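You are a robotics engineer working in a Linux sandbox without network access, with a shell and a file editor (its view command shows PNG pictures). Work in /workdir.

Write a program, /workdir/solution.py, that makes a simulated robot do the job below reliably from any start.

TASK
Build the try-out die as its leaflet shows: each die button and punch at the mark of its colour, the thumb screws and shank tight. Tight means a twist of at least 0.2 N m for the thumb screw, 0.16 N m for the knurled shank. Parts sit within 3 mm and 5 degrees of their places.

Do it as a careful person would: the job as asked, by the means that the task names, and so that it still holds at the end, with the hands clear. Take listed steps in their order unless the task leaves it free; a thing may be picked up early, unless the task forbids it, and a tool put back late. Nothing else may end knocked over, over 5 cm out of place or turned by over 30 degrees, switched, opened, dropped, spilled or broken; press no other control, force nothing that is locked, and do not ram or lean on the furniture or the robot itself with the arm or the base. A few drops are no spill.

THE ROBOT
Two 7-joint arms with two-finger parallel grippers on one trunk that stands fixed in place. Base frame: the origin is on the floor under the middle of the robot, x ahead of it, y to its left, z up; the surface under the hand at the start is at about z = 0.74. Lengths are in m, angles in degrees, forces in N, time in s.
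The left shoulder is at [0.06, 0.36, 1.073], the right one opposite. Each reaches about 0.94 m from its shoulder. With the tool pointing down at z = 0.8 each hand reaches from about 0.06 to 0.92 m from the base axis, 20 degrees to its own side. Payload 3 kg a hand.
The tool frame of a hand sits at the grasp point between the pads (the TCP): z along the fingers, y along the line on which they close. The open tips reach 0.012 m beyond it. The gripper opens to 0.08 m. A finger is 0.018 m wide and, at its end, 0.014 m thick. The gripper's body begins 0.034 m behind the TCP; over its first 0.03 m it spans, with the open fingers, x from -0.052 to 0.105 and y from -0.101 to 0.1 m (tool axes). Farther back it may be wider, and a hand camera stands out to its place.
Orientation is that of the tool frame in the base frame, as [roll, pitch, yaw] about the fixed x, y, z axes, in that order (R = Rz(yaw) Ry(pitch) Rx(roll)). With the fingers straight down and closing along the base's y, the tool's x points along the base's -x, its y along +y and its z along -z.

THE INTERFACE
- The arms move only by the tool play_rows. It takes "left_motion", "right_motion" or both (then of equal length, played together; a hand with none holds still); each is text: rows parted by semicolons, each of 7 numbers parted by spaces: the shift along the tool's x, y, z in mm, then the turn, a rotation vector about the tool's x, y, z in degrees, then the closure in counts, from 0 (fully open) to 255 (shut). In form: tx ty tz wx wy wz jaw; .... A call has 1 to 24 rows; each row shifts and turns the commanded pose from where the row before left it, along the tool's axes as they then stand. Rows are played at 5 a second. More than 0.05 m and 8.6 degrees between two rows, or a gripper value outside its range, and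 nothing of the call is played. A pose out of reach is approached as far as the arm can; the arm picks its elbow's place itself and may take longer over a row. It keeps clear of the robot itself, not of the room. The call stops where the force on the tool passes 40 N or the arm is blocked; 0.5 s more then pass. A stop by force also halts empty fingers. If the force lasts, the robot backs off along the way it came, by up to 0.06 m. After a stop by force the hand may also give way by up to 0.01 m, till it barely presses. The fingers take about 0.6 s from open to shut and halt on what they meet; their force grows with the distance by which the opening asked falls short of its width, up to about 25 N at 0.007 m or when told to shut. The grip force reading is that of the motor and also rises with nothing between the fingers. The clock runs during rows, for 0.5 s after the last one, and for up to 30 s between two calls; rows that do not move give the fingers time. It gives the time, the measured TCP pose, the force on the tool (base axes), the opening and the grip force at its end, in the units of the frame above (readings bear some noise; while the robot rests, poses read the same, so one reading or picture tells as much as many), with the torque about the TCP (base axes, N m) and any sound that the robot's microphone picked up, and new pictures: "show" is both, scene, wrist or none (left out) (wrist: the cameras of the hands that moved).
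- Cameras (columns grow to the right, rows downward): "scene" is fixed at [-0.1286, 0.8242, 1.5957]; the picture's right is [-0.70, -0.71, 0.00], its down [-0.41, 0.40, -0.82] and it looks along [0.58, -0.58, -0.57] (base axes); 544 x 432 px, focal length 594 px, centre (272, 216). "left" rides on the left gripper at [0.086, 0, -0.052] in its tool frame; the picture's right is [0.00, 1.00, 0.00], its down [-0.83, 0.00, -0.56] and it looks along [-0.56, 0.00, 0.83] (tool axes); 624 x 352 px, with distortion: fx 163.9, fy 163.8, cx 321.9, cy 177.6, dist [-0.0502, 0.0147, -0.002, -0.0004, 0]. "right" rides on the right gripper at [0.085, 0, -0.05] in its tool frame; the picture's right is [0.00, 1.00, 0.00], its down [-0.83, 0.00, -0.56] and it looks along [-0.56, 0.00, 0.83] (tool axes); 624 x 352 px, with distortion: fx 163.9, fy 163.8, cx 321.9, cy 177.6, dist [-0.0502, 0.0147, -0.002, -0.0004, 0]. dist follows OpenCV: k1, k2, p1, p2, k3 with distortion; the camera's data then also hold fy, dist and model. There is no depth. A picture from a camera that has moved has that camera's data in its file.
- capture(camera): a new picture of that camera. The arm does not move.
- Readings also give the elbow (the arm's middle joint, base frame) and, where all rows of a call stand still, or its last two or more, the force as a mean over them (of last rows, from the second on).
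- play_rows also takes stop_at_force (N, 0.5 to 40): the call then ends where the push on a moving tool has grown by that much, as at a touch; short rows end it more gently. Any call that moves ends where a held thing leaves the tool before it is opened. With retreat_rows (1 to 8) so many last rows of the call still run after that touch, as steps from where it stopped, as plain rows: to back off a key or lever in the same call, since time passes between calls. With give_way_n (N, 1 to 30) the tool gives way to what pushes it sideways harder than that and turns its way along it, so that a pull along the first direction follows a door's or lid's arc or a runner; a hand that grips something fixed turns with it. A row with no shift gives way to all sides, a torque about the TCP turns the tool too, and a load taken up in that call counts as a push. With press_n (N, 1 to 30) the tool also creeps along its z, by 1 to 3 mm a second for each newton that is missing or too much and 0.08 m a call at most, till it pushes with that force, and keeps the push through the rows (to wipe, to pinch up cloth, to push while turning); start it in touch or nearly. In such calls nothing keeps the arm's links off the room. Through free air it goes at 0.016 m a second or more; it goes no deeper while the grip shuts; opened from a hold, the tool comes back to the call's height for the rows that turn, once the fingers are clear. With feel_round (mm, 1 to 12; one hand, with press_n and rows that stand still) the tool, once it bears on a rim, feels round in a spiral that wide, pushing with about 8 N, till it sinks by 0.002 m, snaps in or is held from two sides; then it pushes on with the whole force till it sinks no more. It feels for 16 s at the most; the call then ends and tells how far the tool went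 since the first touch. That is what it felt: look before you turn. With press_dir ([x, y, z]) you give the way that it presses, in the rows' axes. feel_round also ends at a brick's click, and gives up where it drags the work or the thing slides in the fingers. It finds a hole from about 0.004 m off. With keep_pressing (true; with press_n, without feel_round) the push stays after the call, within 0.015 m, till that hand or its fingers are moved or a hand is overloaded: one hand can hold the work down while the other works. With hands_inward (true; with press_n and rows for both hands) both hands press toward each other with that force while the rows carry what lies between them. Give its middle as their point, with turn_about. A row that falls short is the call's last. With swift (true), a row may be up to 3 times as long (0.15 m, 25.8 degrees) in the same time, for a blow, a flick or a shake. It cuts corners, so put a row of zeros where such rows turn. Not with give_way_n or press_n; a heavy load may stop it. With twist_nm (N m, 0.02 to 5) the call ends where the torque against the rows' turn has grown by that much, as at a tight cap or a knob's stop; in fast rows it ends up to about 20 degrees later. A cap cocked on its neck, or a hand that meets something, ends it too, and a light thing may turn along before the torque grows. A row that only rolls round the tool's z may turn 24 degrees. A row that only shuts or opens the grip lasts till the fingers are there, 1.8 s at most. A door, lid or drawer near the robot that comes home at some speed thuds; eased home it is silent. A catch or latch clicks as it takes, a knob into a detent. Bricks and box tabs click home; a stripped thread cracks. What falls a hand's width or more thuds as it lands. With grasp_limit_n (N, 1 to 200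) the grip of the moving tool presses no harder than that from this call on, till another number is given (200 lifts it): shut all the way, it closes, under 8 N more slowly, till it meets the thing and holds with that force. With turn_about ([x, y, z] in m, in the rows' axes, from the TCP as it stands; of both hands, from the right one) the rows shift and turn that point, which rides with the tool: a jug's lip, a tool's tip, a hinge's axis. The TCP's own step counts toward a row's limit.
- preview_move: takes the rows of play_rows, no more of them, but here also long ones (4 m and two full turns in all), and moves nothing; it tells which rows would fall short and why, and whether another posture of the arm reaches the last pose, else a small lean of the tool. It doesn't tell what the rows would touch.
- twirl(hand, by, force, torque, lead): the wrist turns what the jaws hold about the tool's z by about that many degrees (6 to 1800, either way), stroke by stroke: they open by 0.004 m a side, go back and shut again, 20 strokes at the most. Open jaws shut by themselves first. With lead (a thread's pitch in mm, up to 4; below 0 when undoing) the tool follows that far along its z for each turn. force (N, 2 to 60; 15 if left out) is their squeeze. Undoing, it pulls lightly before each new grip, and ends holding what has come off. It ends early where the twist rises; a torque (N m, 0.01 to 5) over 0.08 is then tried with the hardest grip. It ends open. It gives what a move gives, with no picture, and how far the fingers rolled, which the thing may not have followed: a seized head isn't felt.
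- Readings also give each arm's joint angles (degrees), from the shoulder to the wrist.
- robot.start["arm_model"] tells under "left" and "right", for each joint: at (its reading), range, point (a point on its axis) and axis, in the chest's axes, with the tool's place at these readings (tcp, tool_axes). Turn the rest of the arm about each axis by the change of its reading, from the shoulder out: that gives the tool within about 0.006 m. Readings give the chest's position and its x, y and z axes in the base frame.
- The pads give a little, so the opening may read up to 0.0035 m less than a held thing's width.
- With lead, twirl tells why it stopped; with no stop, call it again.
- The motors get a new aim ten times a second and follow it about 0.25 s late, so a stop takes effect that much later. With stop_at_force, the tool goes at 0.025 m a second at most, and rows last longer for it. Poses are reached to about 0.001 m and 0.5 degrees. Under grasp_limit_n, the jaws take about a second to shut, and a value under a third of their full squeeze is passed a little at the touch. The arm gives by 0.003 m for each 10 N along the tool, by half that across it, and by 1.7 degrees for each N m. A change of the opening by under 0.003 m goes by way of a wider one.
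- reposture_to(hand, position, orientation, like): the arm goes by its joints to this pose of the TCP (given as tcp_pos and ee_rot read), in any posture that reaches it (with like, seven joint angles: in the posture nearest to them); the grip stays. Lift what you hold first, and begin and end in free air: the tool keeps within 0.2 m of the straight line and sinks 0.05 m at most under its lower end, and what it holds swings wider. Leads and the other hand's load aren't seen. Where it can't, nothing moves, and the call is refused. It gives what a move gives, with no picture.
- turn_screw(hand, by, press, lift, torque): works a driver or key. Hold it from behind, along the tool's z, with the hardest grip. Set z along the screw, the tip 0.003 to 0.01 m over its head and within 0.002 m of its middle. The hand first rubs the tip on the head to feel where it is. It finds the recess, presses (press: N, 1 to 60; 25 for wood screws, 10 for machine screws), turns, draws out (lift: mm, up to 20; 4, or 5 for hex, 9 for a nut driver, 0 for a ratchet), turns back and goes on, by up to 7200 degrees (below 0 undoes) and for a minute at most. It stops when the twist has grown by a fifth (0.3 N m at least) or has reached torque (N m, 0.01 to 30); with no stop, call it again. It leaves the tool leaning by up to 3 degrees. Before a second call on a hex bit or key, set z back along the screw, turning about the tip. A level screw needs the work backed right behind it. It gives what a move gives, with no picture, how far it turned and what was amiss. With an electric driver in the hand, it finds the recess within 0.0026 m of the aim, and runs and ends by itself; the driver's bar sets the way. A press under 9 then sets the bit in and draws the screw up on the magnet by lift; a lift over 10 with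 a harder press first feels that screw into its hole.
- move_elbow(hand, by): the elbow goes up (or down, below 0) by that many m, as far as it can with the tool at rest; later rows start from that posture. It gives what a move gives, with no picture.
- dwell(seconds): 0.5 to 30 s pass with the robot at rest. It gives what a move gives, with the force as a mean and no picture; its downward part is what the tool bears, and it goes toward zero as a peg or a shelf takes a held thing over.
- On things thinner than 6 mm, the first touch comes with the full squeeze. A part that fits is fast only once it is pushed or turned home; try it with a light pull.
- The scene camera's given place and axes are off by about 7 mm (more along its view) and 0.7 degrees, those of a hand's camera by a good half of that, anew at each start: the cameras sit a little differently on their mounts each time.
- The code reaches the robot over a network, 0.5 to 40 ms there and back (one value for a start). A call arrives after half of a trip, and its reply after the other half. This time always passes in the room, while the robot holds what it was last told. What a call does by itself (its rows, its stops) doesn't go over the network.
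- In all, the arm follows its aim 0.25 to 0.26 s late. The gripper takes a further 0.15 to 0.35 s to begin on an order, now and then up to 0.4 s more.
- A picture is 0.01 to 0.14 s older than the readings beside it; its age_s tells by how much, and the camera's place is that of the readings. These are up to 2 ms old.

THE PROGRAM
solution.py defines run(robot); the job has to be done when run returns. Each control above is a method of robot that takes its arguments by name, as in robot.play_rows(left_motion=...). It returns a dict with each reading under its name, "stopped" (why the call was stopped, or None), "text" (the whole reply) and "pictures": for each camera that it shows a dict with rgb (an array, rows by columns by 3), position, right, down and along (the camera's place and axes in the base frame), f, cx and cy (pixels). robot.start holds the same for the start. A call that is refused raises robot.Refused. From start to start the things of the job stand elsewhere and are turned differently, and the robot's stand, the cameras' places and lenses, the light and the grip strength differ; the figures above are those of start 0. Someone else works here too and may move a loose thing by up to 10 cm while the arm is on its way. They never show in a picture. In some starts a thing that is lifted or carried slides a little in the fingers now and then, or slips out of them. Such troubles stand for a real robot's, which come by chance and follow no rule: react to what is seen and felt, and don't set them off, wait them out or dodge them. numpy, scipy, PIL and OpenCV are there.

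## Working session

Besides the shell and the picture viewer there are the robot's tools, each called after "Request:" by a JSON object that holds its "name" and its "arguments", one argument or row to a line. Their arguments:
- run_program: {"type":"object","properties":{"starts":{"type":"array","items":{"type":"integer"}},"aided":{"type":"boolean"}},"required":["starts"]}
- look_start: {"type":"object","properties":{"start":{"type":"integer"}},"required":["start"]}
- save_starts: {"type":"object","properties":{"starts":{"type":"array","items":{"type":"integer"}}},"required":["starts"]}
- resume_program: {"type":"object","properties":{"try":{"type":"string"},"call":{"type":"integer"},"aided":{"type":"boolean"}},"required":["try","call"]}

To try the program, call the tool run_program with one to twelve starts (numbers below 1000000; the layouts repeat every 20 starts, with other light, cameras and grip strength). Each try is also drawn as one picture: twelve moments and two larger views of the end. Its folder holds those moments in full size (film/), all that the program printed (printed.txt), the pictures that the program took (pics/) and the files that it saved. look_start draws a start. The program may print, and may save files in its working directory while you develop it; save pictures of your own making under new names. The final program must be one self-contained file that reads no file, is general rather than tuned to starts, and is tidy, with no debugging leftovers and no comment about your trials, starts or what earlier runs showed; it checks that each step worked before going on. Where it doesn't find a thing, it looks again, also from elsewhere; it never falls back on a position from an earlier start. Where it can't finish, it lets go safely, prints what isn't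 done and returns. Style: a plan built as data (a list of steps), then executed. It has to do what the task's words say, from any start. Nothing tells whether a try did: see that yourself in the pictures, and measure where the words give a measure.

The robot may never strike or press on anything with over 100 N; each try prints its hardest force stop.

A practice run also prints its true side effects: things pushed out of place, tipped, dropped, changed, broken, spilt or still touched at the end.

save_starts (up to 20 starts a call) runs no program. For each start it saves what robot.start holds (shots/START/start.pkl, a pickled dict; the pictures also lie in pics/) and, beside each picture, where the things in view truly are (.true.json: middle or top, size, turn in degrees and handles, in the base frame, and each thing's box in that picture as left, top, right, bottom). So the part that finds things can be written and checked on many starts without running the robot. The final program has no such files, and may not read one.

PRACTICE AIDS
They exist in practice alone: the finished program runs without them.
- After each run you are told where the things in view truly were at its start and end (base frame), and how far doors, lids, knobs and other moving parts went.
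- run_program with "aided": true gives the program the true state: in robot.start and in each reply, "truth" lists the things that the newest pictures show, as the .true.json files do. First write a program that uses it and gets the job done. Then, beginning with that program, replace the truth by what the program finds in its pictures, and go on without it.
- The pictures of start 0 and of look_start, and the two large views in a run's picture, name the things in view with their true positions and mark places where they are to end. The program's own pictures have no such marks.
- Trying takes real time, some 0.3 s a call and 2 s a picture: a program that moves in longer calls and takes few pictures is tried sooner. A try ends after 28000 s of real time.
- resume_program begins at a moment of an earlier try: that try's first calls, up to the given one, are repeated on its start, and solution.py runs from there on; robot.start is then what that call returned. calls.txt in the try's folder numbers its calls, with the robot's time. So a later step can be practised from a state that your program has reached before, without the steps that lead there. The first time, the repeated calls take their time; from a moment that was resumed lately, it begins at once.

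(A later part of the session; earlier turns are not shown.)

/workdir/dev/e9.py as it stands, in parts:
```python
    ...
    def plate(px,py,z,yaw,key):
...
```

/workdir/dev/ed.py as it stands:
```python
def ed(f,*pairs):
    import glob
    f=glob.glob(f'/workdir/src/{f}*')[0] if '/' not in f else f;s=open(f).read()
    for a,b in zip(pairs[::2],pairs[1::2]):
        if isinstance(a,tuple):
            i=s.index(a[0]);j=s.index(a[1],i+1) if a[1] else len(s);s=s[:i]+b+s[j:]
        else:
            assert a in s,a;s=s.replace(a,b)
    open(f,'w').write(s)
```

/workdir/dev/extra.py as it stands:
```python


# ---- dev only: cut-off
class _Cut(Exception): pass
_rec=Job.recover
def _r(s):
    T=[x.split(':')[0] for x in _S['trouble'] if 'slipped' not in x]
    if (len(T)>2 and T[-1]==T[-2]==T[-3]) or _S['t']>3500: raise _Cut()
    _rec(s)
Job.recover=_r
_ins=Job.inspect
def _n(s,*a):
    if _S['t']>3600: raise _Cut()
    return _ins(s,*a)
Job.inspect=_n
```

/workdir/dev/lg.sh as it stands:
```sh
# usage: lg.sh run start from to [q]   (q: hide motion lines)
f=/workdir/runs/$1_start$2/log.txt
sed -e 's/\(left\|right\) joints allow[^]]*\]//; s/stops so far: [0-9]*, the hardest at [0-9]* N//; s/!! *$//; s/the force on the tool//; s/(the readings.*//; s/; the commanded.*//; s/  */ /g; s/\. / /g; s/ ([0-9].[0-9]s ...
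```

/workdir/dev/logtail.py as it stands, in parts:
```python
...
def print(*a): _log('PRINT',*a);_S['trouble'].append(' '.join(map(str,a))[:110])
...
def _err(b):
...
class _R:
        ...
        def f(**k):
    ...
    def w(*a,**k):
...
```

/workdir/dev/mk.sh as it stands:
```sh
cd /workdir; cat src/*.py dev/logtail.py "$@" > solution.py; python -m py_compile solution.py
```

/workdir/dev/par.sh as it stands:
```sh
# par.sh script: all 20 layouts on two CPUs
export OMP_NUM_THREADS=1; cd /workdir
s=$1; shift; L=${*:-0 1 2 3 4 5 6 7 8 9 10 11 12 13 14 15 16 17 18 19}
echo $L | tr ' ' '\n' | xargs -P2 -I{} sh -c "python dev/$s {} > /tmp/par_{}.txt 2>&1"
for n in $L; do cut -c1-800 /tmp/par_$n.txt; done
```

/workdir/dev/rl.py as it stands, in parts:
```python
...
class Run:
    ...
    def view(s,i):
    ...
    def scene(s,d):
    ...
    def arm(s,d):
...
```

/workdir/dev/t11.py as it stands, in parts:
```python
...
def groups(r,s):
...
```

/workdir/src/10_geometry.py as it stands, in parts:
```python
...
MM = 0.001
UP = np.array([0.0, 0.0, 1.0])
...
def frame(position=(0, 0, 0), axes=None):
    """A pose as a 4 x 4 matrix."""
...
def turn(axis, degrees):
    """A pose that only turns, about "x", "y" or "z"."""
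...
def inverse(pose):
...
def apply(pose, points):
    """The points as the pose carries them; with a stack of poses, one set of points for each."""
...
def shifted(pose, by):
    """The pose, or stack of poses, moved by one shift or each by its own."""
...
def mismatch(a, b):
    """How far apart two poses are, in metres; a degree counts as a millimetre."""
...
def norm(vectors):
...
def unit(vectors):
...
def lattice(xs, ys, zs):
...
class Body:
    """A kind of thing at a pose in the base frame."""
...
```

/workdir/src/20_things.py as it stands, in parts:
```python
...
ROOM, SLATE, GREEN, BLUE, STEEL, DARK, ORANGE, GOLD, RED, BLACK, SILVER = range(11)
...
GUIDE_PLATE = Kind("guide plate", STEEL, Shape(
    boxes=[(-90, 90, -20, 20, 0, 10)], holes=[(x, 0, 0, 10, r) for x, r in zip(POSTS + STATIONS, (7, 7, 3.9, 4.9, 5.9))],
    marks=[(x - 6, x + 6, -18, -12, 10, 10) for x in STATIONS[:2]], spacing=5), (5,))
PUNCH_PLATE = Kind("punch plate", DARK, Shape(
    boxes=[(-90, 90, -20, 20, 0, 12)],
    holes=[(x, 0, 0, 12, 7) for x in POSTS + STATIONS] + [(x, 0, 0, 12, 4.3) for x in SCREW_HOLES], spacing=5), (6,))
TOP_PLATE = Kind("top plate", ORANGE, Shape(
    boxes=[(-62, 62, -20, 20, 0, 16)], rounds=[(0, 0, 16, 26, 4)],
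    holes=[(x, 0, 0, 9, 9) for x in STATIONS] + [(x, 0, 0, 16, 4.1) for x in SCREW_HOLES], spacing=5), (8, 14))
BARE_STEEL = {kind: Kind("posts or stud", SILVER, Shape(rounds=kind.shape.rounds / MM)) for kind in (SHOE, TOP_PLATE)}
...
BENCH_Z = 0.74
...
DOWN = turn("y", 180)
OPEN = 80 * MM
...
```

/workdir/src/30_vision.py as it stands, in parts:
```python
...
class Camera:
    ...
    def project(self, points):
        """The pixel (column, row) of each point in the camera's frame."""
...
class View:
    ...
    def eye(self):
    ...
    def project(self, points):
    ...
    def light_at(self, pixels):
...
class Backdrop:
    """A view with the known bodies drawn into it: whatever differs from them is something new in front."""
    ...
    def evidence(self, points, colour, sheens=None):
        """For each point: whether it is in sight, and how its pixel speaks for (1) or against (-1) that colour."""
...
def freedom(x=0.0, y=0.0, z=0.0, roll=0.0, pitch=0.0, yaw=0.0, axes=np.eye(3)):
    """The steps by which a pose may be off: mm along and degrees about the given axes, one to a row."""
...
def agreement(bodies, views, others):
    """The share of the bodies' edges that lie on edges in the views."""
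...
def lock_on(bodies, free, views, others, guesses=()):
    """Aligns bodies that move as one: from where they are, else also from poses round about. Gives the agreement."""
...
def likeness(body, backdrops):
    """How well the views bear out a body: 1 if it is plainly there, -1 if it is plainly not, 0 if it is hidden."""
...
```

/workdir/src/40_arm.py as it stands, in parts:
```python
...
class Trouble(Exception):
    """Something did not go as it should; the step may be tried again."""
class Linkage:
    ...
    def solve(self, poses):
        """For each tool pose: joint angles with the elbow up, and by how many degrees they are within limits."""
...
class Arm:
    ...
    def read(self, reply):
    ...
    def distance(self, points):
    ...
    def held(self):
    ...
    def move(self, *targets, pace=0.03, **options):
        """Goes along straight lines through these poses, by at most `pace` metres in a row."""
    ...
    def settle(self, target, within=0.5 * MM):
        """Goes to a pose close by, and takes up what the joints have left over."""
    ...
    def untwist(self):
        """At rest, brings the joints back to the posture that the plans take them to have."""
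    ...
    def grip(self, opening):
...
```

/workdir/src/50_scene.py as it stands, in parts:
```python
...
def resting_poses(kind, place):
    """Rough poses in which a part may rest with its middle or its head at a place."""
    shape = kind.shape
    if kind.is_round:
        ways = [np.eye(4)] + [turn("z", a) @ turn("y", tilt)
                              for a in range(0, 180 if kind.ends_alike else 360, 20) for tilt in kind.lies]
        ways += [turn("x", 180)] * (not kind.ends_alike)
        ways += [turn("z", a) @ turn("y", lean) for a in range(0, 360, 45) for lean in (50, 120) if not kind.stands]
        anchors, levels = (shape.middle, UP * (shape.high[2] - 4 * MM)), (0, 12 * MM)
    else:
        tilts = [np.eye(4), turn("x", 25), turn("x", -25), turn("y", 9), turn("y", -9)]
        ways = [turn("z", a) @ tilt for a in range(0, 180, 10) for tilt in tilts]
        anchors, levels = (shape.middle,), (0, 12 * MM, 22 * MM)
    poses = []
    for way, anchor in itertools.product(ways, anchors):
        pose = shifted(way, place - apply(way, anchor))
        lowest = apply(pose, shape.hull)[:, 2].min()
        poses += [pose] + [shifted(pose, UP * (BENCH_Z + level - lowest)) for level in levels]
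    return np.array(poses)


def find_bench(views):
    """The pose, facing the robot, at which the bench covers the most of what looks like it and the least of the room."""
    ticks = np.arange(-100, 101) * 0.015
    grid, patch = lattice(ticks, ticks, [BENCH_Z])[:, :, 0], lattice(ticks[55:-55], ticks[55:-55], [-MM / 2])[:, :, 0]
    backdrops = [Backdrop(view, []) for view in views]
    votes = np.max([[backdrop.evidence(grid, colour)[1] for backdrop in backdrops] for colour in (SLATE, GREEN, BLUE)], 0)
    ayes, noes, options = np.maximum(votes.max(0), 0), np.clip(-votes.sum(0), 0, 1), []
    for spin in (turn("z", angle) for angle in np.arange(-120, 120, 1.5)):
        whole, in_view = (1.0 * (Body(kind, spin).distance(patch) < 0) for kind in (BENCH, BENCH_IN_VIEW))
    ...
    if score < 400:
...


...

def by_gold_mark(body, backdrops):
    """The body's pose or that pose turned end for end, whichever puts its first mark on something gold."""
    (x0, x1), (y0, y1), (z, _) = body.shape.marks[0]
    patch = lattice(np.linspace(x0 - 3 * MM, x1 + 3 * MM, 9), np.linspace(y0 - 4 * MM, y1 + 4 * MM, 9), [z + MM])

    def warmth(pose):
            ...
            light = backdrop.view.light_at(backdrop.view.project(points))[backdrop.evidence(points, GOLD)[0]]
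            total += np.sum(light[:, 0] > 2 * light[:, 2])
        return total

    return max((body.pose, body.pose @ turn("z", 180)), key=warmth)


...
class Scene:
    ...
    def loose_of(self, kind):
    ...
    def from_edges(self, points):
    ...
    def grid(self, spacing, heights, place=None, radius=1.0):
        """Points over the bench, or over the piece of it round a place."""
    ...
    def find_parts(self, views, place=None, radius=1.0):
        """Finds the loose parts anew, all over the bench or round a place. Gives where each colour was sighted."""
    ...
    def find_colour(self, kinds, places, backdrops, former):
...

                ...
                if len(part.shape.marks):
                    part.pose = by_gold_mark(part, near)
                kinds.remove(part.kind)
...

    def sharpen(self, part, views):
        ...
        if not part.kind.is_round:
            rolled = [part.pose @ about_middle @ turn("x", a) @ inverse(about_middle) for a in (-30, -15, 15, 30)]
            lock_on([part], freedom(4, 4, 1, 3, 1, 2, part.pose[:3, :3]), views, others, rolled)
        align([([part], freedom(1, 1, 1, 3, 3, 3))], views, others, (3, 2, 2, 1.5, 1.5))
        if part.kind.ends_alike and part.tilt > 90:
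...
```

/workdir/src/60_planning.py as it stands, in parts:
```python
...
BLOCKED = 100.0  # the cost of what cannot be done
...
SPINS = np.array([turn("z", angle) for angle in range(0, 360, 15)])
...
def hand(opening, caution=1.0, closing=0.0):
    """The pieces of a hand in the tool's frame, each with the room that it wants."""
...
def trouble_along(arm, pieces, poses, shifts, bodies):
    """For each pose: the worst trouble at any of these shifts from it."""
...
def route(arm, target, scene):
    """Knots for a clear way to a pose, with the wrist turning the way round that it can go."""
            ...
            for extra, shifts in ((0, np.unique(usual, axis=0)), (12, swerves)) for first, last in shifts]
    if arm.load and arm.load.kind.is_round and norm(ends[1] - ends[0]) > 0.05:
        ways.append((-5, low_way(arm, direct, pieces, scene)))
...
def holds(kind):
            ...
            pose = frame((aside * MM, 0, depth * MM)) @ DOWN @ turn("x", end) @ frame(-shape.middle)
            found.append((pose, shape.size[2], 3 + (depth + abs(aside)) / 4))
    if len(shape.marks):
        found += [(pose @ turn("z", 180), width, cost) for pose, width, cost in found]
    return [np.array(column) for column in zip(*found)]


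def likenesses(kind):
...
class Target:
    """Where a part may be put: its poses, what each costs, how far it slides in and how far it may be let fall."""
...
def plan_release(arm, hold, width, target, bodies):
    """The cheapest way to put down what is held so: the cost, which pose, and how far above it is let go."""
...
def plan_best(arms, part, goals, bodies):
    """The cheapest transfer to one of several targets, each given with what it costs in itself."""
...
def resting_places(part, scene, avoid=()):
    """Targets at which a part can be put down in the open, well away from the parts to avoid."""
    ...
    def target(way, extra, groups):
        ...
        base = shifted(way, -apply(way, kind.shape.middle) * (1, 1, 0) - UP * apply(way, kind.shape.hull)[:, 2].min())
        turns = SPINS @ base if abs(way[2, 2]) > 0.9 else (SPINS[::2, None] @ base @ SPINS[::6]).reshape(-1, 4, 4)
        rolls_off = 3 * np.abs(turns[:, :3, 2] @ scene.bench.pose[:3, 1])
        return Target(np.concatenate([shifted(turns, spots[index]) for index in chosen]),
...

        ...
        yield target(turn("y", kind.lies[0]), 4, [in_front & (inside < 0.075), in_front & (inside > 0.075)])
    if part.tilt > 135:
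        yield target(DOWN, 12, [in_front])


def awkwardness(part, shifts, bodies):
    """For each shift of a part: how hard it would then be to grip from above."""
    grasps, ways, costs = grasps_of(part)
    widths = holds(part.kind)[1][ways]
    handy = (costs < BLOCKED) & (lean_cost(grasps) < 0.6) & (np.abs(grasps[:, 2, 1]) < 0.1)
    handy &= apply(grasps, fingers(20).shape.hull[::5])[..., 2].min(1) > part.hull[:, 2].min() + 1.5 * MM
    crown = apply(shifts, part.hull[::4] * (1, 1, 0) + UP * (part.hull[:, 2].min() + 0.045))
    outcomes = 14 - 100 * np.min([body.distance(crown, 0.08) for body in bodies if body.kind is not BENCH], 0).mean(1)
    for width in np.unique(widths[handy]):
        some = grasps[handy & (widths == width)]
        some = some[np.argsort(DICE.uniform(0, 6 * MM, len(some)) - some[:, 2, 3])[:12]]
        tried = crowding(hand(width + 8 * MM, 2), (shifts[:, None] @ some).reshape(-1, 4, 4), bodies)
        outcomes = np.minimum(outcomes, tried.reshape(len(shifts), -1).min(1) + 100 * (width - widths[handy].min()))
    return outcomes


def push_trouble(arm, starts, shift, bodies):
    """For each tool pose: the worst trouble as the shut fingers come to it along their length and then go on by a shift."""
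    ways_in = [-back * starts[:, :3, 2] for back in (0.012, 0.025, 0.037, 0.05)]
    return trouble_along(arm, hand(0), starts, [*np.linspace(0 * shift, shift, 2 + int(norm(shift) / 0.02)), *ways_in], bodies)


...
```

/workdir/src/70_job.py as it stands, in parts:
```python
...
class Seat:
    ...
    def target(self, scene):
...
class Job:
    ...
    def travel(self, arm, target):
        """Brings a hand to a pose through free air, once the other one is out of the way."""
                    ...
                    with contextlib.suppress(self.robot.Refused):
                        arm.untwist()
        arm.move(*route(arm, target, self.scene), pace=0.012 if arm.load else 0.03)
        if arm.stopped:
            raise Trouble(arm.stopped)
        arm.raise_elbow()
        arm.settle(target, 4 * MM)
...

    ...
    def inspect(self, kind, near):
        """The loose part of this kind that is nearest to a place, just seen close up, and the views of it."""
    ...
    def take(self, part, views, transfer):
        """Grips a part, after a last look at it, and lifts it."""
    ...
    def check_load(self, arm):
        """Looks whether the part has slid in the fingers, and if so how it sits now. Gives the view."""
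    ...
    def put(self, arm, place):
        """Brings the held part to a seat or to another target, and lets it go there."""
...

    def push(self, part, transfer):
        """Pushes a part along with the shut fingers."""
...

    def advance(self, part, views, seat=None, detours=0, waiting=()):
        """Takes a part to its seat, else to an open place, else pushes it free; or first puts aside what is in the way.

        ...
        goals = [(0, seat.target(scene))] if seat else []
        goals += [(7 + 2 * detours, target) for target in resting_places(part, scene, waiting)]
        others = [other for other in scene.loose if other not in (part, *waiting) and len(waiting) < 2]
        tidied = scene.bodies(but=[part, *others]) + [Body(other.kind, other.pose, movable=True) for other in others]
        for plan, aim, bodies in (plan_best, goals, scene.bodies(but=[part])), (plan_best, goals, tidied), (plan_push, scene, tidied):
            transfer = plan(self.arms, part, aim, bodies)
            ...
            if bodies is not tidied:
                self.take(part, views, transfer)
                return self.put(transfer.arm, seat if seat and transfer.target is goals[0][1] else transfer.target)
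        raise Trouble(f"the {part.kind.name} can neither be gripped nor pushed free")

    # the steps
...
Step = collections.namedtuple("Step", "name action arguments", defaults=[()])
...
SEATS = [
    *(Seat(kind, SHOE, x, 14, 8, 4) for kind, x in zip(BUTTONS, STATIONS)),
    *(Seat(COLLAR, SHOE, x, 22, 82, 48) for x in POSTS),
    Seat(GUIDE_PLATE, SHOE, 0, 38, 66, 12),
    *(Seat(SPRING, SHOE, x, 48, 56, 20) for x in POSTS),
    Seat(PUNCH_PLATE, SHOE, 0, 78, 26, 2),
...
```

```bash
cd /workdir; export OMP_NUM_THREADS=1; cp -r src /tmp/src_before_flip; PYTHONPATH=dev python - <<'E'
from ed import ed
ed('50','''        tilts = [np.eye(4), turn("x", 25), turn("x", -25), turn("y", 9), turn("y", -9)]
''','''        tilts = [turn("x", a) for a in (0, 25, -25, 90)] + [turn("y", 9), turn("y", -9)]
''','''            rolled = [part.pose @ about_middle @ turn("x", a) @ inverse(about_middle) for a in (-30, -15, 15, 30)]
            lock_on([part], freedom(4, 4, 1, 3, 1, 2, part.pose[:3, :3]), views, others, rolled)
''','''            free = freedom(4, 4, 1, 3, 1, 2, part.pose[:3, :3])
            share = lock_on([part], free, views, others, [rolled(part, angle) for angle in (-30, -15, 15, 30)])
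            if agreement([Body(part.kind, rolled(part, 180))], views, others) > share + 0.1 * part.pose[2, 2]:
                part.pose = rolled(part, 180)
''','''def find_bench(views):''','''def rolled(plate, angle):
    """A plate's pose, turned about the line through its length."""
    axis = frame(plate.shape.boxes[0].mean(1))
    return plate.pose @ axis @ turn("x", angle) @ inverse(axis)


def find_bench(views):''')
ed('60','''    if arm.load and arm.load.kind.is_round and norm(''','''    if arm.load and norm(''',
'''            found.append((pose, shape.size[2], 3 + (depth + abs(aside)) / 4))
''','''            found.append((pose, shape.size[2], 3 + (depth + abs(aside)) / 4))
    else:
        found += [(rolled(Body(kind, pose), 180), width, cost) for pose, width, cost in found]
        by_middle = Body(kind, frame(UP * 12 * MM) @ DOWN @ frame(-shape.boxes[0].mean(1)))
        found += [(rolled(by_middle, angle), shape.boxes[0, 2, 1], 3) for angle in (-90, 90)]
''','''        turns = SPINS @ base if abs(way[2, 2]) > 0.9 else (SPINS[::2, None] @ base @ SPINS[::6]).reshape(-1, 4, 4)
''','''        turns = SPINS @ base if abs(way[2, 2]) > 0.5 else (SPINS[::2, None] @ base @ SPINS[::6]).reshape(-1, 4, 4)
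''','''    if part.tilt > 135:
        yield target(DOWN, 12, [in_front])
''','''        if part.tilt > 135:
            yield target(DOWN, 12, [in_front])
    elif part.tilt > 55:  # a plate on its edge is leant over so far that it drops flat
        yield target(turn("x", 55 * np.sign(part.pose[2, 1])), 0, [(inside > 0.06) & (height < 0.02)])


def plan_handover(giver, taker, scene):
    """Where two hands meet, side by side on a plate and from its two faces: the giver's pose, and the taker's hold."""
    load, bodies, across = giver.load, scene.bodies(), unit(taker.linkage.shoulder - giver.linkage.shoulder)
    turns = np.concatenate([SPINS @ DOWN @ turn("y", lean) for lean in (-90, 90)])
    poses = np.array([shifted(way, place) for way in turns[turns[:, :3, 2] @ across > 0.8]
                      for place in scene.grid(0.07, (0.14, 0.18, 0.22, 0.26)).reshape(-1, 3) if scene.from_edges(place) > 0.08])
    costs = 20 * (poses[:, 2, 3] - BENCH_Z) + 30 * np.maximum(0.25 - norm((poses[:, :3, 3] - scene.die[0].middle)[:, :2]), 0)
    costs += trouble_along(giver, [*hand(OPEN, 3), (load, 0.02)], poses, [0, -0.07 * poses[:, :3, 2]], bodies)
    options = []
    for spin in SPINS[::12]:
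        hold = frame((24 * MM, 0, 0)) @ DOWN @ frame(-UP * load.kind.grips[0] * MM) @ spin
        meeting = poses @ load.pose @ inverse(hold)
        totals = costs + trouble_along(taker, hand(OPEN, 3), meeting, [0, -0.07 * meeting[:, :3, 2]], bodies)
        options.append((totals.min(), poses[totals.argmin()], hold))
    cost, pose, hold = min(options, key=lambda option: option[0])
    if cost >= BLOCKED:
        raise Trouble(f"there is no room to turn the {load.kind.name} over")
    return pose, hold
''')
ed('70','''                        arm.untwist()
        arm.move(*route(''','''                        arm.untwist()
        self.reach(arm, target)

    def reach(self, arm, target):
        arm.move(*route(''','''    def push(self, part, transfer):''','''    def hand_over(self, giver):
        """Turns an overturned plate right by passing it to the other hand. Gives that hand."""
        (taker,), back = set(self.arms) - {giver}, frame(-UP * 0.07)
        pose, hold = plan_handover(giver, taker, self.scene)
        self.travel(giver, pose)
        self.check_load(giver)
        grasp = giver.held.pose @ inverse(hold)
        taker.grip(0.06)
        self.reach(taker, grasp @ back)
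        taker.settle(grasp, 0.8 * MM)
        if mismatch(taker.pose, grasp) < 3 * MM:
            taker.grip(0)
        if passed := abs(taker.width - giver.width) < 2 * MM:
            giver.load, taker.load = None, Body(giver.load.kind, hold)
        empty = giver if passed else taker
        empty.grip(0.06)
        empty.move(empty.pose @ back, pace=0.01)
        if not passed:
            raise Trouble(f"the {taker.name} hand did not get the {giver.load.kind.name}")
        taker.move(taker.pose @ back, pace=0.01)
        return taker

    def push(self, part, transfer):''','''        goals += [(7 + 2 * detours, target) for target in resting_places(part, scene, waiting)]
''','''        goals += [(7 + 2 * detours, target) for target in resting_places(part, scene, waiting)]
        if overturned := not part.kind.is_round and part.tilt > 135:
            goals = [(0, Target.at(part, 0, 0))]
''','''                self.take(part, views, transfer)
''','''                self.take(part, views, transfer)
                if overturned:
                    return self.put(self.hand_over(transfer.arm), seat or next(resting_places(part, scene, waiting)))
''')
E
cat > /tmp/a.py <<'E'
exec(open('/workdir/dev/rl.py').read())
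R=Run(25,122);S=R.scene(140);V=[R.view(i) for i in (140,141,142)];ex=S.loose_of(TOP_PLATE)[0];t=time.process_time()
S.find_parts(V,ex.middle,.12);p=S.loose_of(TOP_PLATE)[0];print(p.middle,p.tilt,time.process_time()-t,agreement([p],V,S.bodies()),agreement([Body(p.kind,rolled(p,180))],V,S.bodies(but=[p])))
arms=list(R.arms.values());T=plan_best(arms,p,[(0,Target.at(p,0,0))],S.bodies(but=[p]));print(T.cost,T.arm.name,T.hold,time.process_time()-t)
g=T.arm;k,=set(arms)-{g};S.loose.remove(p)
def at(a,P): a.pose=P;a.joints=a.linkage.solve([P])[0][0];print(a.name,P[:3,3],P[:3,0],P[:3,2],a.joints.round(),time.process_time()-t)
g.load=Body(p.kind,T.hold);g.width=T.width;g.opening=0;at(g,shifted(T.grasp,UP*.03));at(k,k.rest)
P,H=plan_handover(g,k,S);route(g,P,S);at(g,P);G=g.held.pose@inverse(H);route(k,G@frame(-UP*.07),S);at(k,G);k.load=Body(p.kind,H);k.width=.04;k.opening=0;g.load=None;route(g,g.rest,S)
tg=SEATS[-3].target(S);c,i,f=plan_release(k,H,.04,tg,S.bodies());print(c);P=shifted(tg.poses[i],UP*.03)@inverse(H);route(k,P,S);at(k,P)
E
python /tmp/a.py; tail -1 /tmp/train_g.txt
```

```text
[ 0.61 -0.52  0.78] 0.0 1.931858416 0.5848959259154981 0.6421125700878948
0.011205769004113693 right [[-1.    0.    0.   -0.  ]
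 [ 0.    1.    0.    0.  ]
 [-0.    0.   -1.    0.01]
 [ 0.    0.    0.    1.  ]] 2.1401346759999997
right [ 0.61 -0.52  0.81] [-0.4  -0.91  0.  ] [-0. -0. -1.] [-16.  29.  -0. 123.   0.  29. -82.] 2.145811321
left [0.36 0.4  1.07] [-1.  0. -0.] [ 0.  0. -1.] [ -6. -46.  -0. 159.  -0.  68.  -7.] 2.151338935
right [0.62 0.11 0.88] [0. 0. 1.] [ 0.26  0.97 -0.  ] [ 20.  44.  12. 104. 127.  63.  20.] 4.182012438
left [0.62 0.11 0.86] [0. 0. 1.] [ 0.26  0.97 -0.  ] [ 50.  60.  -8.  80. -62. 104. -39.] 4.2465986870000005
100.0
43705 0.209 rec 98 99 98 96 88 94 99 98 98 99 95 prec 100 98 99 99 96 87 99 93 92 77 72 | rec 96 99 98 98 91 94 100 98 95 96 90 prec 100 97 99 96 86 88 83 86 67 38 44Traceback (most recent call last):
  File "/tmp/a.py", line 9, in <module>
    tg=SEATS[-3].target(S);c,i,f=plan_release(k,H,.04,tg,S.bodies());print(c);P=shifted(tg.poses[i],UP*.03)@inverse(H);route(k,P,S);at(k,P)
                                                                                                                       ~~~~~^^^^^^^
  File "/workdir/src/60_planning.py", line 135, in route
    raise Trouble(f"the {arm.name} hand finds no clear way")
Trouble: the left hand finds no clear way
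```

```bash
cd /workdir; export OMP_NUM_THREADS=1; cat > dev/t16.py <<'E'
exec(open('/workdir/dev/t11.py').read().split("\nif __name__")[0])
for n in sys.argv[1:]:
    r,s=n.split('_');R=Run(r,s);o=[]
    for V,kind,pos,held in groups(r,s):
        if kind.is_round or held=='True' or kind is PUNCH_PLATE: continue
        sc=R.scene(min(V[-1]+1,len(R.D)-1));views=[R.view(i) for i in V]
        if not sc.loose_of(kind): continue
        p=sc.loose_of(kind)[0];O=sc.bodies(but=[p]);B=[Backdrop(v,O) for v in views];q=Body(kind,rolled(p,180))
        if kind is TOP_PLATE: o.append('tp %.2f %.2f'%(agreement([q],views,O)-agreement([p],views,O),likeness(Body(BARE_STEEL[kind],p.pose),B)))
        else:
            (x0, x1), (y0, y1), (z, _) = p.shape.marks[0];patch = lattice(np.linspace(x0 - 3 * MM, x1 + 3 * MM, 9), np.linspace(y0 - 4 * MM, y1 + 4 * MM, 9), [z + MM]);P=apply(p.pose,patch[:,:,0]);w=[]
            for b in B:
                l=b.view.light_at(b.view.project(P))[b.evidence(P,GOLD)[0]];w.append(f'{np.sum(l[:,0]>2*l[:,2])}/{len(l)}')
            o.append('gp '+','.join(w))
    print(n,' | '.join(o))
E
sh dev/par.sh t16.py 25_122 25_120 25_121 25_124 24_110 24_111 24_113 24_114 24_115 24_116 24_117 24_123 24_125 23_101 23_102 23_104 23_106 23_107 23_109 23_98 23_99 21_68 21_71 21_73 21_74 21_76
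```

```text
25_122 gp 18/71,25/81,15/81 | tp -0.11 0.64 | tp 0.06 -0.17 | tp 0.04 -0.17 | tp 0.06 -0.16
25_120 gp 24/81,15/81,26/81 | tp -0.13 0.59
25_121 gp 24/81,26/81,17/81 | tp -0.15 0.60
25_124 gp 19/81,23/81,18/81 | tp -0.13 0.61
24_110 gp 27/81,15/81,27/81 | tp -0.13 0.61
24_111 gp 18/81,17/81,15/81 | tp -0.12 0.63
24_113 gp 23/81,20/81,16/81 | tp -0.11 0.62
24_114 gp 18/81,19/81,15/81 | tp -0.12 0.56
24_115 gp 20/81,25/81,10/81 | tp -0.13 0.61
24_116 gp 15/81,20/81,15/81 | tp -0.16 0.57
24_117 gp 27/81,17/81,15/81 | tp -0.14 0.61
24_123 gp 23/81,25/81,24/81 | tp -0.14 0.59
24_125 gp 22/81,24/81,19/81 | tp -0.14 0.61 | tp -0.14 0.60
23_101 gp 21/81,21/81,20/81 | gp 15/81,20/81,23/81 | tp -0.11 0.58
23_102 gp 20/81,28/81,25/81 | tp -0.14 0.58
23_104 gp 20/81,26/81,20/81 | tp -0.14 0.62
23_106 gp 18/81,25/81,15/81 | tp -0.12 0.61
23_107 gp 31/81,21/81,15/81 | tp -0.12 0.61
23_109 gp 23/81,25/81,16/81 | tp -0.14 0.60
23_98 gp 19/81,27/81,17/81 | tp -0.15 0.58
23_99 gp 15/75,20/81,16/56 | tp -0.13 0.58
21_68 gp 27/81,16/81,19/81 | tp -0.12 0.63
21_71 gp 18/81,20/81,21/81 | tp -0.10 0.62
21_73 gp 27/81,22/81,12/81 | tp -0.12 0.62
21_74 gp 18/81,21/81,15/81 | tp -0.14 0.60
21_76 gp 16/81,26/81,15/81 | tp -0.17 0.62
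```

```bash
cd /workdir; export OMP_NUM_THREADS=1; PYTHONPATH=dev python - <<'E'
from ed import ed
ed('50','''            if agreement([Body(part.kind, rolled(part, 180))], views, others) > share + 0.1 * part.pose[2, 2]:
''','''            if part.kind is TOP_PLATE and agreement([Body(part.kind, rolled(part, 180))], views, others) > share:
''','''def by_gold_mark(body, backdrops):
    """The body's pose or that pose turned end for end, whichever puts its first mark on something gold."""
    (x0, x1), (y0, y1), (z, _) = body.shape.marks[0]
''','''def by_gold_mark(kind, poses, backdrops):
    """Of these poses, each also turned end for end, the one that puts the kind's first mark on something gold."""
    (x0, x1), (y0, y1), (z, _) = kind.shape.marks[0]
''','''            total += np.sum(light[:, 0] > 2 * light[:, 2])
''','''            total += np.sum((light[:, 0] > 2 * light[:, 2]) - 0.03) * (apply(inverse(pose), backdrop.eye)[2] > z)
''','''    return max((body.pose, body.pose @ turn("z", 180)), key=warmth)''','''    return max((pose @ turn("z", angle) for pose in poses for angle in (0, 180)), key=warmth)''',
'by_gold_mark(body, backdrops)\n','by_gold_mark(kind, [body.pose], backdrops)\n','by_gold_mark(part, near)','by_gold_mark(part.kind, [part.pose, rolled(part, 180)], near)')
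ed('70','''                    return self.put(self.hand_over(transfer.arm), seat or next(resting_places(part, scene, waiting)))
''','''                    arm = self.hand_over(transfer.arm)
                    return self.put(arm, next(resting_places(arm.held, scene, waiting)))
''')
E
sed -i 's/^tg=SEATS\[-3\].target(S)/tg=next(resting_places(k.held,S))/' /tmp/a.py; python /tmp/a.py; cat dev/p3.py; grep -n by_gold dev/*.py | cut -c1-100
```

```text
[ 0.61 -0.52  0.76] 179.75200270930927 1.9864084569999998 0.6379918029888216 0.5730029536914178
0.04562878614189832 right [[-1.  0. -0.  0.]
 [ 0. -1. -0.  0.]
 [-0. -0.  1. -0.]
 [ 0.  0.  0.  1.]] 2.200389252
right [ 0.61 -0.52  0.8 ] [-0.4  -0.91  0.  ] [-0. -0. -1.] [-15.  29.  -0. 122.   0.  29. -82.] 2.206425546
left [0.36 0.4  1.07] [-1.  0. -0.] [ 0.  0. -1.] [ -6. -46.  -0. 159.  -0.  68.  -7.] 2.212292281
right [0.62 0.11 0.88] [0. 0. 1.] [ 0.26  0.97 -0.  ] [ 20.  44.  12. 104. 127.  63.  20.] 4.748426017
left [0.62 0.11 0.9 ] [-0. -0. -1.] [-0.26 -0.97  0.  ] [  -3.   44.    8.  101.   77.   93. -145.] 4.814671698
1.2103424451203497
left [0.73 0.19 0.84] [-0.  1.  0.] [-0.  0. -1.] [ 15.  41.   0.  94.  -0.  46. -75.] 5.628477565
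# random-drop planner study; args: seeds
exec(open('/workdir/dev/p2.py').read().split("\nif __name__")[0])
@functools.cache
def base(n):
    arms,S,o=dragged(n);return arms,S,[(b.kind,b.pose) for b in S.loose],S.die[0]
def case(seed):
    r=np.random.default_rng(seed);n=seed%20;arms,S,L,shoe=base(n);S.loose=[Body(k,p) for k,p in L];S.die=[shoe];ALL=SEATS+[SHANK_SEAT];k=r.integers(len(ALL))
    for seat in ALL[:k+1]:
        p=min((p for p in S.loose if p.kind is seat.kind),key=lambda p:norm(p.middle-seat.pose(S)[:3,3]));S.loose.remove(p)
        if seat is not ALL[k]: S.die.append(Body(seat.kind,seat.pose(S)))
    B=S.bodies()
    while True:
        c=p.middle+(seat.pose(S)[:3,3]-p.middle)*max(r.uniform(-.6,1),0)+r.normal(size=3)*(.045 if p.kind.is_round else .01)
        t=r.choice([0,90,90,90,180]) if p.kind.is_round else 0
        if p.kind.ends_alike: t%=180
        if t==0 and not p.kind.stands: continue
        w=turn('z',r.uniform(0,360) if p.kind.is_round else heading(p.pose[:,0])+r.normal()*30)@turn('y',t);w=shifted(w,c-apply(w,p.shape.middle));w=shifted(w,UP*(BENCH_Z-apply(w,p.shape.hull)[:,2].min()))
        for h in 0,.012,.022:
            q=Body(p.kind,shifted(w,UP*h))
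            if min(b.gaps(q.shape,shifted(q.pose,UP*MM/2)[None],MM)[0] for b in B)>0 and (h==.022 and not p.kind.is_round and min(b.gaps(q.shape,shifted(q.pose,-UP*MM)[None],MM)[0] for b in B)<0 or min(b.distance(q.middle*(1,1,0)+UP*(BENCH_Z+h-MM)) for b in B)<0): S.loose.append(q);return arms,S,seat,q
if __name__=='__main__':
 for seed in map(int,sys.argv[1:]):
    arms,S,seat,q=case(seed);J=Dry(arms,S);T0=time.process_time();h=f'{seed} {short(q.kind)} T{q.tilt:.0f} {(apply(inverse(S.bench.pose),q.middle)/MM).round().astype(int)}'
    try: J.fit(seat)
    except Trouble as e: J.o.append('FAIL '+str(e)[-25:])
    print(h,'%.0fs'%(time.process_time()-T0),' | '.join(J.o),flush=True)
```

```bash
cd /workdir; export OMP_NUM_THREADS=1; PYTHONPATH=dev python - <<'E'
from ed import ed
ed('60','''def resting_places(part, scene, avoid=()):
    """Targets at which a part can be put down in the open, well away from the parts to avoid."""
''','''def resting_places(part, scene, avoid=(), arms=()):
    """Targets at which a part can be put down in the open, well away from the parts to avoid and in reach of these arms."""
''','''for other in avoid)

    def target(''','''for other in avoid)
    costs += sum(40 * np.maximum(arm.distance(spots) - 0.72, 0) for arm in arms)

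    def target(''')
ed('70','resting_places(arm.held, scene, waiting))','resting_places(arm.held, scene, waiting, self.arms))','*resting_places(arm.held, self.scene)]','*resting_places(arm.held, self.scene, arms=[arm])]')
E
python /tmp/a.py | tail -2
cat > dev/flip.py <<'E'

def _spoil(job,kind):
    part,views=job.inspect(kind,UP);T=plan_best(job.arms,part,[(0,Target.at(part,0,0))],job.scene.bodies(but=[part]))
    if T.cost>=BLOCKED: return
    job.take(part,views,T);T.arm.load.pose=rolled(T.arm.load,180);arm=job.hand_over(T.arm);t=next(resting_places(arm.held,job.scene,(),job.arms))
    t.poses=shifted(t.poses,UP*.01*(kind is TOP_PLATE));job.put(arm,t)
def _right(job,kind):
    for _ in range(3):
        part,views=job.inspect(kind,UP);print('SEEN',_err(part))
        if part.tilt<5: return
        job.advance(part,views)
PLAN=[*PLAN[:2],*(Step(f.__name__,f,(k,)) for k in (TOP_PLATE,GUIDE_PLATE) for f in (_spoil,_right)),Step('s',_spoil,(PUNCH_PLATE,)),Step('r',_right,(PUNCH_PLATE,)),PLAN[-1]]
E
sh dev/mk.sh dev/extra.py dev/flip.py
```

```text
1.2103424451203497
left [0.73 0.19 0.84] [-0.  1.  0.] [-0.  0. -1.] [ 15.  41.   0.  94.  -0.  46. -75.] 4.909697628
```

Request:
{"name": "run_program", "arguments": {
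  "starts": [22,3,18],
  "aided": true
}}

```text
start 22: the program ran to its end; ended at 1641 s after 825 calls; force stops 0; side effects: ds holder on the floor; picture: runs/026_start22/film.png
truly, at the start (base frame, m): die shoe middle [0.658, -0.281, 0.792], turned -101.0 degrees; gold die button middle [0.525, 0.166, 0.748], turned -92.0 degrees; gold punch middle [0.798, 0.161, 0.769], turned 85.0 degrees; black die button middle [0.578, 0.264, 0.762], turned -78.0 degrees; black punch middle [0.806, 0.093, 0.769], turned 97.0 degrees; silver die button middle [0.613, 0.199, 0.762], turned -174.0 degrees; silver punch middle [0.771, 0.239, 0.769], turned -85.0 degrees; brass collar middle [0.544, -0.188, 0.748], turned 153.0 degrees; die spring middle [0.631, 0.117, 0.767], turned -25.0 degrees; brass collar middle [0.533, 0.246, 0.748], turned -42.0 degrees; die spring middle [0.657, -0.005, 0.755], turned 100.0 degrees; guide plate middle [0.765, -0.537, 0.767], turned -91.0 degrees; punch plate middle [0.621, -0.535, 0.768], turned -91.0 degrees; top plate middle [0.693, -0.536, 0.775], turned -91.0 degrees; thumb screw middle [0.641, -0.052, 0.761], turned -131.0 degrees; thumb screw middle [0.725, 0.072, 0.773], turned 50.0 degrees
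truly, at the end (base frame, m): die shoe middle [0.651, -0.214, 0.792], turned -91.0 degrees; gold die button middle [0.525, 0.166, 0.748], turned -92.0 degrees; gold punch middle [0.798, 0.161, 0.769], turned 85.0 degrees; black die button middle [0.578, 0.264, 0.762], turned -78.0 degrees; black punch middle [0.842, 0.03, 0.746], turned 32.0 degrees; silver die button middle [0.93, 0.021, 0.748], turned -77.0 degrees; silver punch middle [0.771, 0.239, 0.769], turned -85.0 degrees; brass collar middle [0.544, -0.188, 0.748], turned 153.0 degrees; die spring middle [0.631, 0.117, 0.767], turned -26.0 degrees; brass collar middle [0.533, 0.246, 0.748], turned -42.0 degrees; die spring middle [0.66, -0.006, 0.755], turned 103.0 degrees; guide plate middle [0.727, 0.209, 0.809], turned -105.0 degrees; top plate middle [0.54, -0.098, 0.753], turned 166.0 degrees; thumb screw middle [0.622, 0.058, 0.775], turned -93.0 degrees; thumb screw middle [0.705, 0.027, 0.764], turned 75.0 degrees; knurled shank middle [0.677, 0.106, 0.772], turned -134.0 degrees
cpu 416 17 ['s: no punch plate is to be seen', "CRASH n(T)>2 and T[-1]==T[-2]==T[-3]) or _S['t']>3500: raise"]

start 3: the program ran to its end; ended at 629 s after 301 calls; force stops 0; side effects: ds guide on the floor; ds cover on the floor; picture: runs/026_start3/film.png
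truly, at the start (base frame, m): die shoe middle [0.276, -0.598, 0.792], turned 54.0 degrees; gold die button middle [0.521, -0.266, 0.762], turned -20.0 degrees; gold punch middle [0.748, -0.371, 0.769], turned 128.0 degrees; black die button middle [0.66, -0.181, 0.75], turned -21.0 degrees; black punch middle [0.605, -0.437, 0.781], turned -87.0 degrees; silver die button middle [0.536, -0.223, 0.75], turned -7.0 degrees; silver punch middle [0.741, -0.28, 0.769], turned -50.0 degrees; brass collar middle [0.612, -0.148, 0.748], turned -45.0 degrees; die spring middle [0.768, -0.305, 0.755], turned -68.0 degrees; brass collar middle [0.394, -0.348, 0.748], turned -103.0 degrees; die spring middle [0.789, -0.364, 0.755], turned -47.0 degrees; guide plate middle [0.168, -0.882, 0.767], turned -142.0 degrees; punch plate middle [0.079, -0.769, 0.768], turned -142.0 degrees; top plate middle [0.123, -0.825, 0.775], turned -142.0 degrees; thumb screw middle [0.506, -0.398, 0.773], turned -123.0 degrees; thumb screw middle [0.458, -0.515, 0.752], turned 136.0 degrees
truly, at the end (base frame, m): die shoe middle [0.295, -0.615, 0.792], turned 40.0 degrees; gold die button middle [0.521, -0.266, 0.762], turned -20.0 degrees; gold punch middle [0.748, -0.371, 0.769], turned 128.0 degrees; black die button middle [0.66, -0.181, 0.75], turned -21.0 degrees; black punch middle [0.605, -0.437, 0.781], turned -87.0 degrees; silver die button middle [0.536, -0.223, 0.75], turned -7.0 degrees; silver punch middle [0.741, -0.28, 0.769], turned -50.0 degrees; brass collar middle [0.612, -0.148, 0.748], turned -45.0 degrees; die spring middle [0.768, -0.305, 0.755], turned -68.0 degrees; brass collar middle [0.394, -0.348, 0.748], turned -103.0 degrees; die spring middle [0.789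, -0.364, 0.755], turned -47.0 degrees; guide plate middle [0.352, 0.195, 0.005], turned -50.0 degrees; punch plate middle [0.079, -0.769, 0.768], turned -142.0 degrees; top plate middle [0.501, 0.642, 0.013], turned -74.0 degrees; thumb screw middle [0.506, -0.398, 0.773], turned -123.0 degrees; thumb screw middle [0.458, -0.515, 0.752], turned 136.0 degrees
cpu 172 5 ['_spoil: no guide plate is to be seen', "CRASH n(T)>2 and T[-1]==T[-2]==T[-3]) or _S['t']>3500: raise"]

start 18: the program ran to its end; ended at 531 s after 280 calls; force stops 0; side effects: ds cover on the floor; picture: runs/026_start18/film.png
truly, at the start (base frame, m): die shoe middle [0.635, 0.001, 0.792], turned 63.0 degrees; gold die button middle [0.53, 0.303, 0.75], turned 162.0 degrees; gold punch middle [0.708, 0.348, 0.758], turned -179.0 degrees; black die button middle [0.583, 0.433, 0.762], turned -90.0 degrees; black punch middle [0.785, 0.294, 0.769], turned -65.0 degrees; silver die button middle [0.615, 0.39, 0.762], turned 157.0 degrees; silver punch middle [0.712, 0.497, 0.746], turned -176.0 degrees; brass collar middle [0.561, 0.508, 0.748], turned -146.0 degrees; die spring middle [0.812, 0.409, 0.755], turned -47.0 degrees; brass collar middle [0.524, -0.087, 0.748], turned -75.0 degrees; die spring middle [0.61, 0.524, 0.755], turned 177.0 degrees; guide plate middle [0.723, -0.34, 0.767], turned -90.0 degrees; punch plate middle [0.579, -0.34, 0.768], turned -90.0 degrees; top plate middle [0.822, -0.329, 0.753], turned -146.0 degrees; thumb screw middle [0.631, 0.248, 0.775], turned -90.0 degrees; thumb screw middle [0.647, 0.167, 0.761], turned 59.0 degrees
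truly, at the end (base frame, m): die shoe middle [0.624, 0.016, 0.792], turned 72.0 degrees; gold die button middle [0.53, 0.303, 0.75], turned 162.0 degrees; gold punch middle [0.708, 0.348, 0.758], turned -179.0 degrees; black die button middle [0.583, 0.433, 0.762], turned -90.0 degrees; black punch middle [0.785, 0.294, 0.769], turned -65.0 degrees; silver die button middle [0.615, 0.39, 0.762], turned 157.0 degrees; silver punch middle [0.712, 0.497, 0.746], turned -176.0 degrees; brass collar middle [0.561, 0.508, 0.748], turned -146.0 degrees; die spring middle [0.812, 0.409, 0.755], turned -47.0 degrees; brass collar middle [0.524, -0.087, 0.748], turned -75.0 degrees; die spring middle [0.61, 0.524, 0.755], turned 177.0 degrees; guide plate middle [0.723, -0.34, 0.767], turned -90.0 degrees; punch plate middle [0.579, -0.34, 0.768], turned -90.0 degrees; thumb screw middle [0.632, 0.249, 0.775], turned -88.0 degrees; thumb screw middle [0.647, 0.167, 0.761], turned 59.0 degrees; knurled shank middle [0.655, 0.308, 0.772], turned -90.0 degrees
cpu 163 5 ['_right: no top plate is to be seen', "CRASH n(T)>2 and T[-1]==T[-2]==T[-3]) or _S['t']>3500: raise"]
```

```bash
cd /workdir; tail -1 /tmp/train_g.txt; for n in 22 3 18; do echo == $n; grep PRINT runs/026_start$n/log.txt | cut -c1-170; done; sh dev/lg.sh 026 18 145 260 | grep -v "view\|play_ . 1 stop" | cut -c1-220 | head -50
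```

```text
54995 0.183 rec 98 99 98 97 90 94 98 99 98 99 96 prec 100 99 99 99 95 92 100 91 90 80 69
== 22
 258.4  PRINT SEEN top plate [538.7 -99.2 765.9] y-0.0 t179.6 err [-0.3 -0.2 -0.1] trueT 180
 314.4  PRINT _right: there is no room to put the top plate down as it is held
 365.1  PRINT SEEN top plate [560.1 -79.2 766. ] y104.8 t179.2 err [ 0.2 -0.2 -0. ] trueT 180
 426.7  PRINT _right: there is no room to put the top plate down as it is held
 476.8  PRINT SEEN top plate [587.7 -52.  766.1] y80.0 t179.8 err [-0.3 -0.   0.1] trueT 180
 553.7  PRINT SEEN top plate [587.7 -52.9 766.3] y80.0 t178.8 err [-0.  -0.9  0.3] trueT 180
 599.8  PRINT _right: there is no room to put the top plate down as it is held
 912.4  PRINT SEEN top plate [627.1  -0.4 767.3] y82.8 t25.6 err [-1.9  1.1 -3. ] trueT 29
 971.0  PRINT SEEN top plate [539.1 -98.1 740. ] y-14.2 t0.0 err [-0.9 -0.1 -0. ] trueT 0
1087.4  PRINT SEEN guide plate [726.6 210.1 815. ] y-89.8 t180.0 err [0.6 0.1 1. ] trueT 180
1131.0  PRINT _right: there is no room to put the guide plate down as it is held
1302.3  PRINT SEEN guide plate [628.  287.2 750.5] y59.9 t7.0 err [-0.1 -0.1  0.4] trueT 6
1343.7  PRINT SEEN guide plate [727.2 209.3 805. ] y-105.1 t0.0 err [0.2 0.3 1. ] trueT 0
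1424.5  PRINT s: there is no room to put the punch plate down as it is held
1533.7  PRINT s: no punch plate is to be seen
1640.7  PRINT s: no punch plate is to be seen
== 3
 256.9  PRINT SEEN top plate [695.3 -60.5 749.5] y149.4 t4.2 err [-2.3  2.8  9.5] trueT 180
 398.4  PRINT _spoil: there is no room to put the guide plate down as it is held
 518.5  PRINT _spoil: no guide plate is to be seen
 629.0  PRINT _spoil: no guide plate is to be seen
== 18
 257.9  PRINT SEEN top plate [539.2 122.4 766.2] y-0.3 t179.5 err [ 0.3 -0.7  0.2] trueT 180
 314.3  PRINT _right: there is no room to put the top plate down as it is held
 425.1  PRINT _right: no top plate is to be seen
 531.2  PRINT _right: no top plate is to be seen
 152.1  play_ r 21 [ 808.2 -405.6 852 ] F [-0.5, -0.2, 0.5] w 79.9 [ 6 52 -14 73 13 57 -25.]
 159.1  play_ r 24 [ 817 -397.9 830.8] F [-0.8, -0.1, -0.1] w 79.9 [ 16 60 -29 68 29 60 74.]
 159.8  play_ r 1 [ 823.2 -397.7 831 ] F [-0.1, 0.3, 0.4] w 79.9 [ 15 61 -29 65 29 61 75.]
 164.9  play_ r 15 [ 777.3 -393.1 854.7] F [-0.3, -0.3, -0.3] w 79.9 [ 35 50 -40 96 12 32 60.]
 166.2  move_ r 1 by=0.03011937415849908 [ 777.3 -393.8 854.5] F [-0.6, -0.4, -0.4] w 79.9
 167.2 lock_on guide plate 0.39
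 167.2 plan_transfer top plate [ 822.2 -328.9 739.8] y33.7 t0.0 err [ 0.2 0.1 -0.2] trueT 0 right cost 1.4 lean 0 hold [-0 0 15.] y180.0 t180.0 out [ 0 0 30.]
 167.2 take top plate
 173.5  play_ r 1 [ 777.4 -393.4 854.4] F [0.9, 0.5, -0.4] w 53.8 [ 20 43 -23 96 -14 32 76.]
 179.2  play_ r 23 [ 823.1 -328.6 785.6] F [-0.8, 0.3, 0.5] w 53.8 [ -4 62 10 64 -11 55 -27.]
 183.3  play_ r 8 stop_=8 [ 821.6 -328.6 754.2] F [0.7, -0.2, 0.3] w 53.8
 185.9  play_ r 1 [ 822.5 -328.2 754.5] F [-0.1, 0.1, 1.0] w 39.8 [ -4 65 10 63 -12 52 -26.]
 188.4  play_ r 10 [ 821.7 -328.9 784.9] F [1.2, -1.1, -1.6] w 39.8 [ -4 62 10 65 -11 54 -27.]
 189.4 check_load top plate [ 821.2 -329.2 770.1] y34.0 t0.0 err [ 0.2 -0.2 0.1] trueT 0 hold [ 0.6 0 14.7] y180.0 t180.0
 198.1  play_ r 24 [ 691.1 -293.4 864.6] F [-0.3, -0.1, -1.4] w 39.8 [-23 67 20 64 43 105 37.]
 199.6  play_ r 5 [ 690.1 -253.1 880 ] F [-0.6, -0.7, -2.4] w 39.8 [-26 61 22 79 56 96 45.]
 200.7 lock_on top plate 0.49
 200.7 check_load top plate [ 690.3 -254.4 880.6] y101.3 t89.7 err [-3 10.2 -0.4] trueT 90 hold [ 0.6 0 -1.3] y180.0 t0.0
 202.0  play_ l 1 [ 359.4 394.3 1073.2] F [0.4, 1.0, -0.7] w 60.0 [ 10 -48 -14 159 -11 69 4.]
 207.4  play_ l 24 [ 621.9 -178.5 1005.1] F [-0.4, 0.9, 0.8] w 60.0 [ 70 41 -39 102 144 68 -135.]
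 208.9  play_ l 5 [ 670.7 -177.8 904.7] F [0.1, -0.2, -0.7] w 60.0 [ 62 58 -36 88 149 72 -135.]
 210.0  move_ l 1 by=0.01965935642565997 [ 670.2 -178.6 903.8] F [-0.6, -0.3, -0.2] w 60.0
 214.2  play_ l 17 stop_=10 [ 689 -245.6 905.5] F [0.6, 0.0, -0.1] w 60.0
 216.5  play_ l 1 [ 688.3 -247.1 904.3] F [0.2, -0.8, -0.1] w 40.0 [ 52 64 -22 67 143 58 -136.]
 217.6  play_ r 1 [ 690.1 -253.2 880.1] F [-0.9, -0.4, 0.2] w 59.5 [-26 61 22 79 56 97 45.]
 219.9  play_ r 9 [ 708.7 -321 880.7] F [0.4, -0.7, 0.0] w 59.5 [-28 67 21 66 53 104 49.]
 222.2  play_ l 9 [ 669.9 -179.1 903.5] F [-0.3, 0.6, 0.5] w 40.0 [ 52 54 -23 87 142 67 -141.]
 222.2 put
 227.5  play_ r 20 [ 360.1 -395.5 1071.2] F [0.7, 0.5, 0.7] w 59.5 [-27 -49 19 159 15 69 -20.]
 233.3  play_ l 24 [654.3 70.2 894.3] F [0.0, 0.2, -2.4] w 40.0 [ 61 51 -56 94 74 82 -171.]
 238.0  play_ l 21 [515.4 122.3 773.7] F [0.2, 0.2, -1.9] w 40.0 [ 92 54 -60 127 72 47 -198.]
 239.7  move_ l 1 by=0.09210887846312366 [515.8 121.6 774.1] F [0.4, -0.4, -1.9] w 40.0
 240.7 check_load top plate [539.7 121.8 765.7] y0.1 t0.1 err [ 0.7 -0.2 9.7] trueT 180 hold [24 0 8.] y0.0 t180.0
 242.7  play_ l 5 stop_=10 [514.4 123.2 760.8] F [0.7, -0.7, -2.0] w 40.0
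 244.7  play_ l 4 give_=2 stop_=10 [515.7 122.7 757.9] F [0.6, -0.9, 0.3] w 40.0
 244.7 lower True
 244.7 let_go
 246.1  play_ l 1 [516 122.9 757.2] F [0.0, -0.1, 1.0] w 50.0 [ 50 32 -18 131 28 20 -173.]
 248.3  play_ l 7 [515.7 122.5 797.6] F [-0.8, -1.2, 0.2] w 50.0 [ 52 26 -22 133 23 24 -169.]
 248.3 STEP _right cpu 70
 249.4  play_ l 1 [515.7 122.4 797.6] F [0.3, -0.2, 0.0] w 79.6 [ 52 26 -22 133 23 24 -169.]
 250.8  play_ l 4 [469.5 122.9 822.3] F [-0.6, 1.4, -0.1] w 79.6 [ 57 18 -24 142 19 23 -164.]
 253.4  play_ l 4 [453.5 172 821.9] F [1.1, 0.4, 0.4] w 79.6 [ 59 14 -30 148 21 21 -154.]
 256.9  play_ l 8 [443.9 97.8 822.6] F [-0.9, -0.1, 0.7] w 79.6 [ 57 16 -20 144 14 22 -186.]
 257.9 lock_on top plate 0.32
 257.9 PRINT SEEN top plate [539.2 122.4 766.2] y-0.3 t179.5 err [ 0.3 -0.7 0.2] trueT 180
 257.9 plan_transfer top plate [539.2 122.4 766.2] y-0.3 t179.5 err [ 0.3 -0.7 0.2] trueT 180 left cost 0.1 lean 0 hold [ 0 0 -8.] y180.0 t0.0 out [ 0 0 30.]
 257.9 take top plate
```

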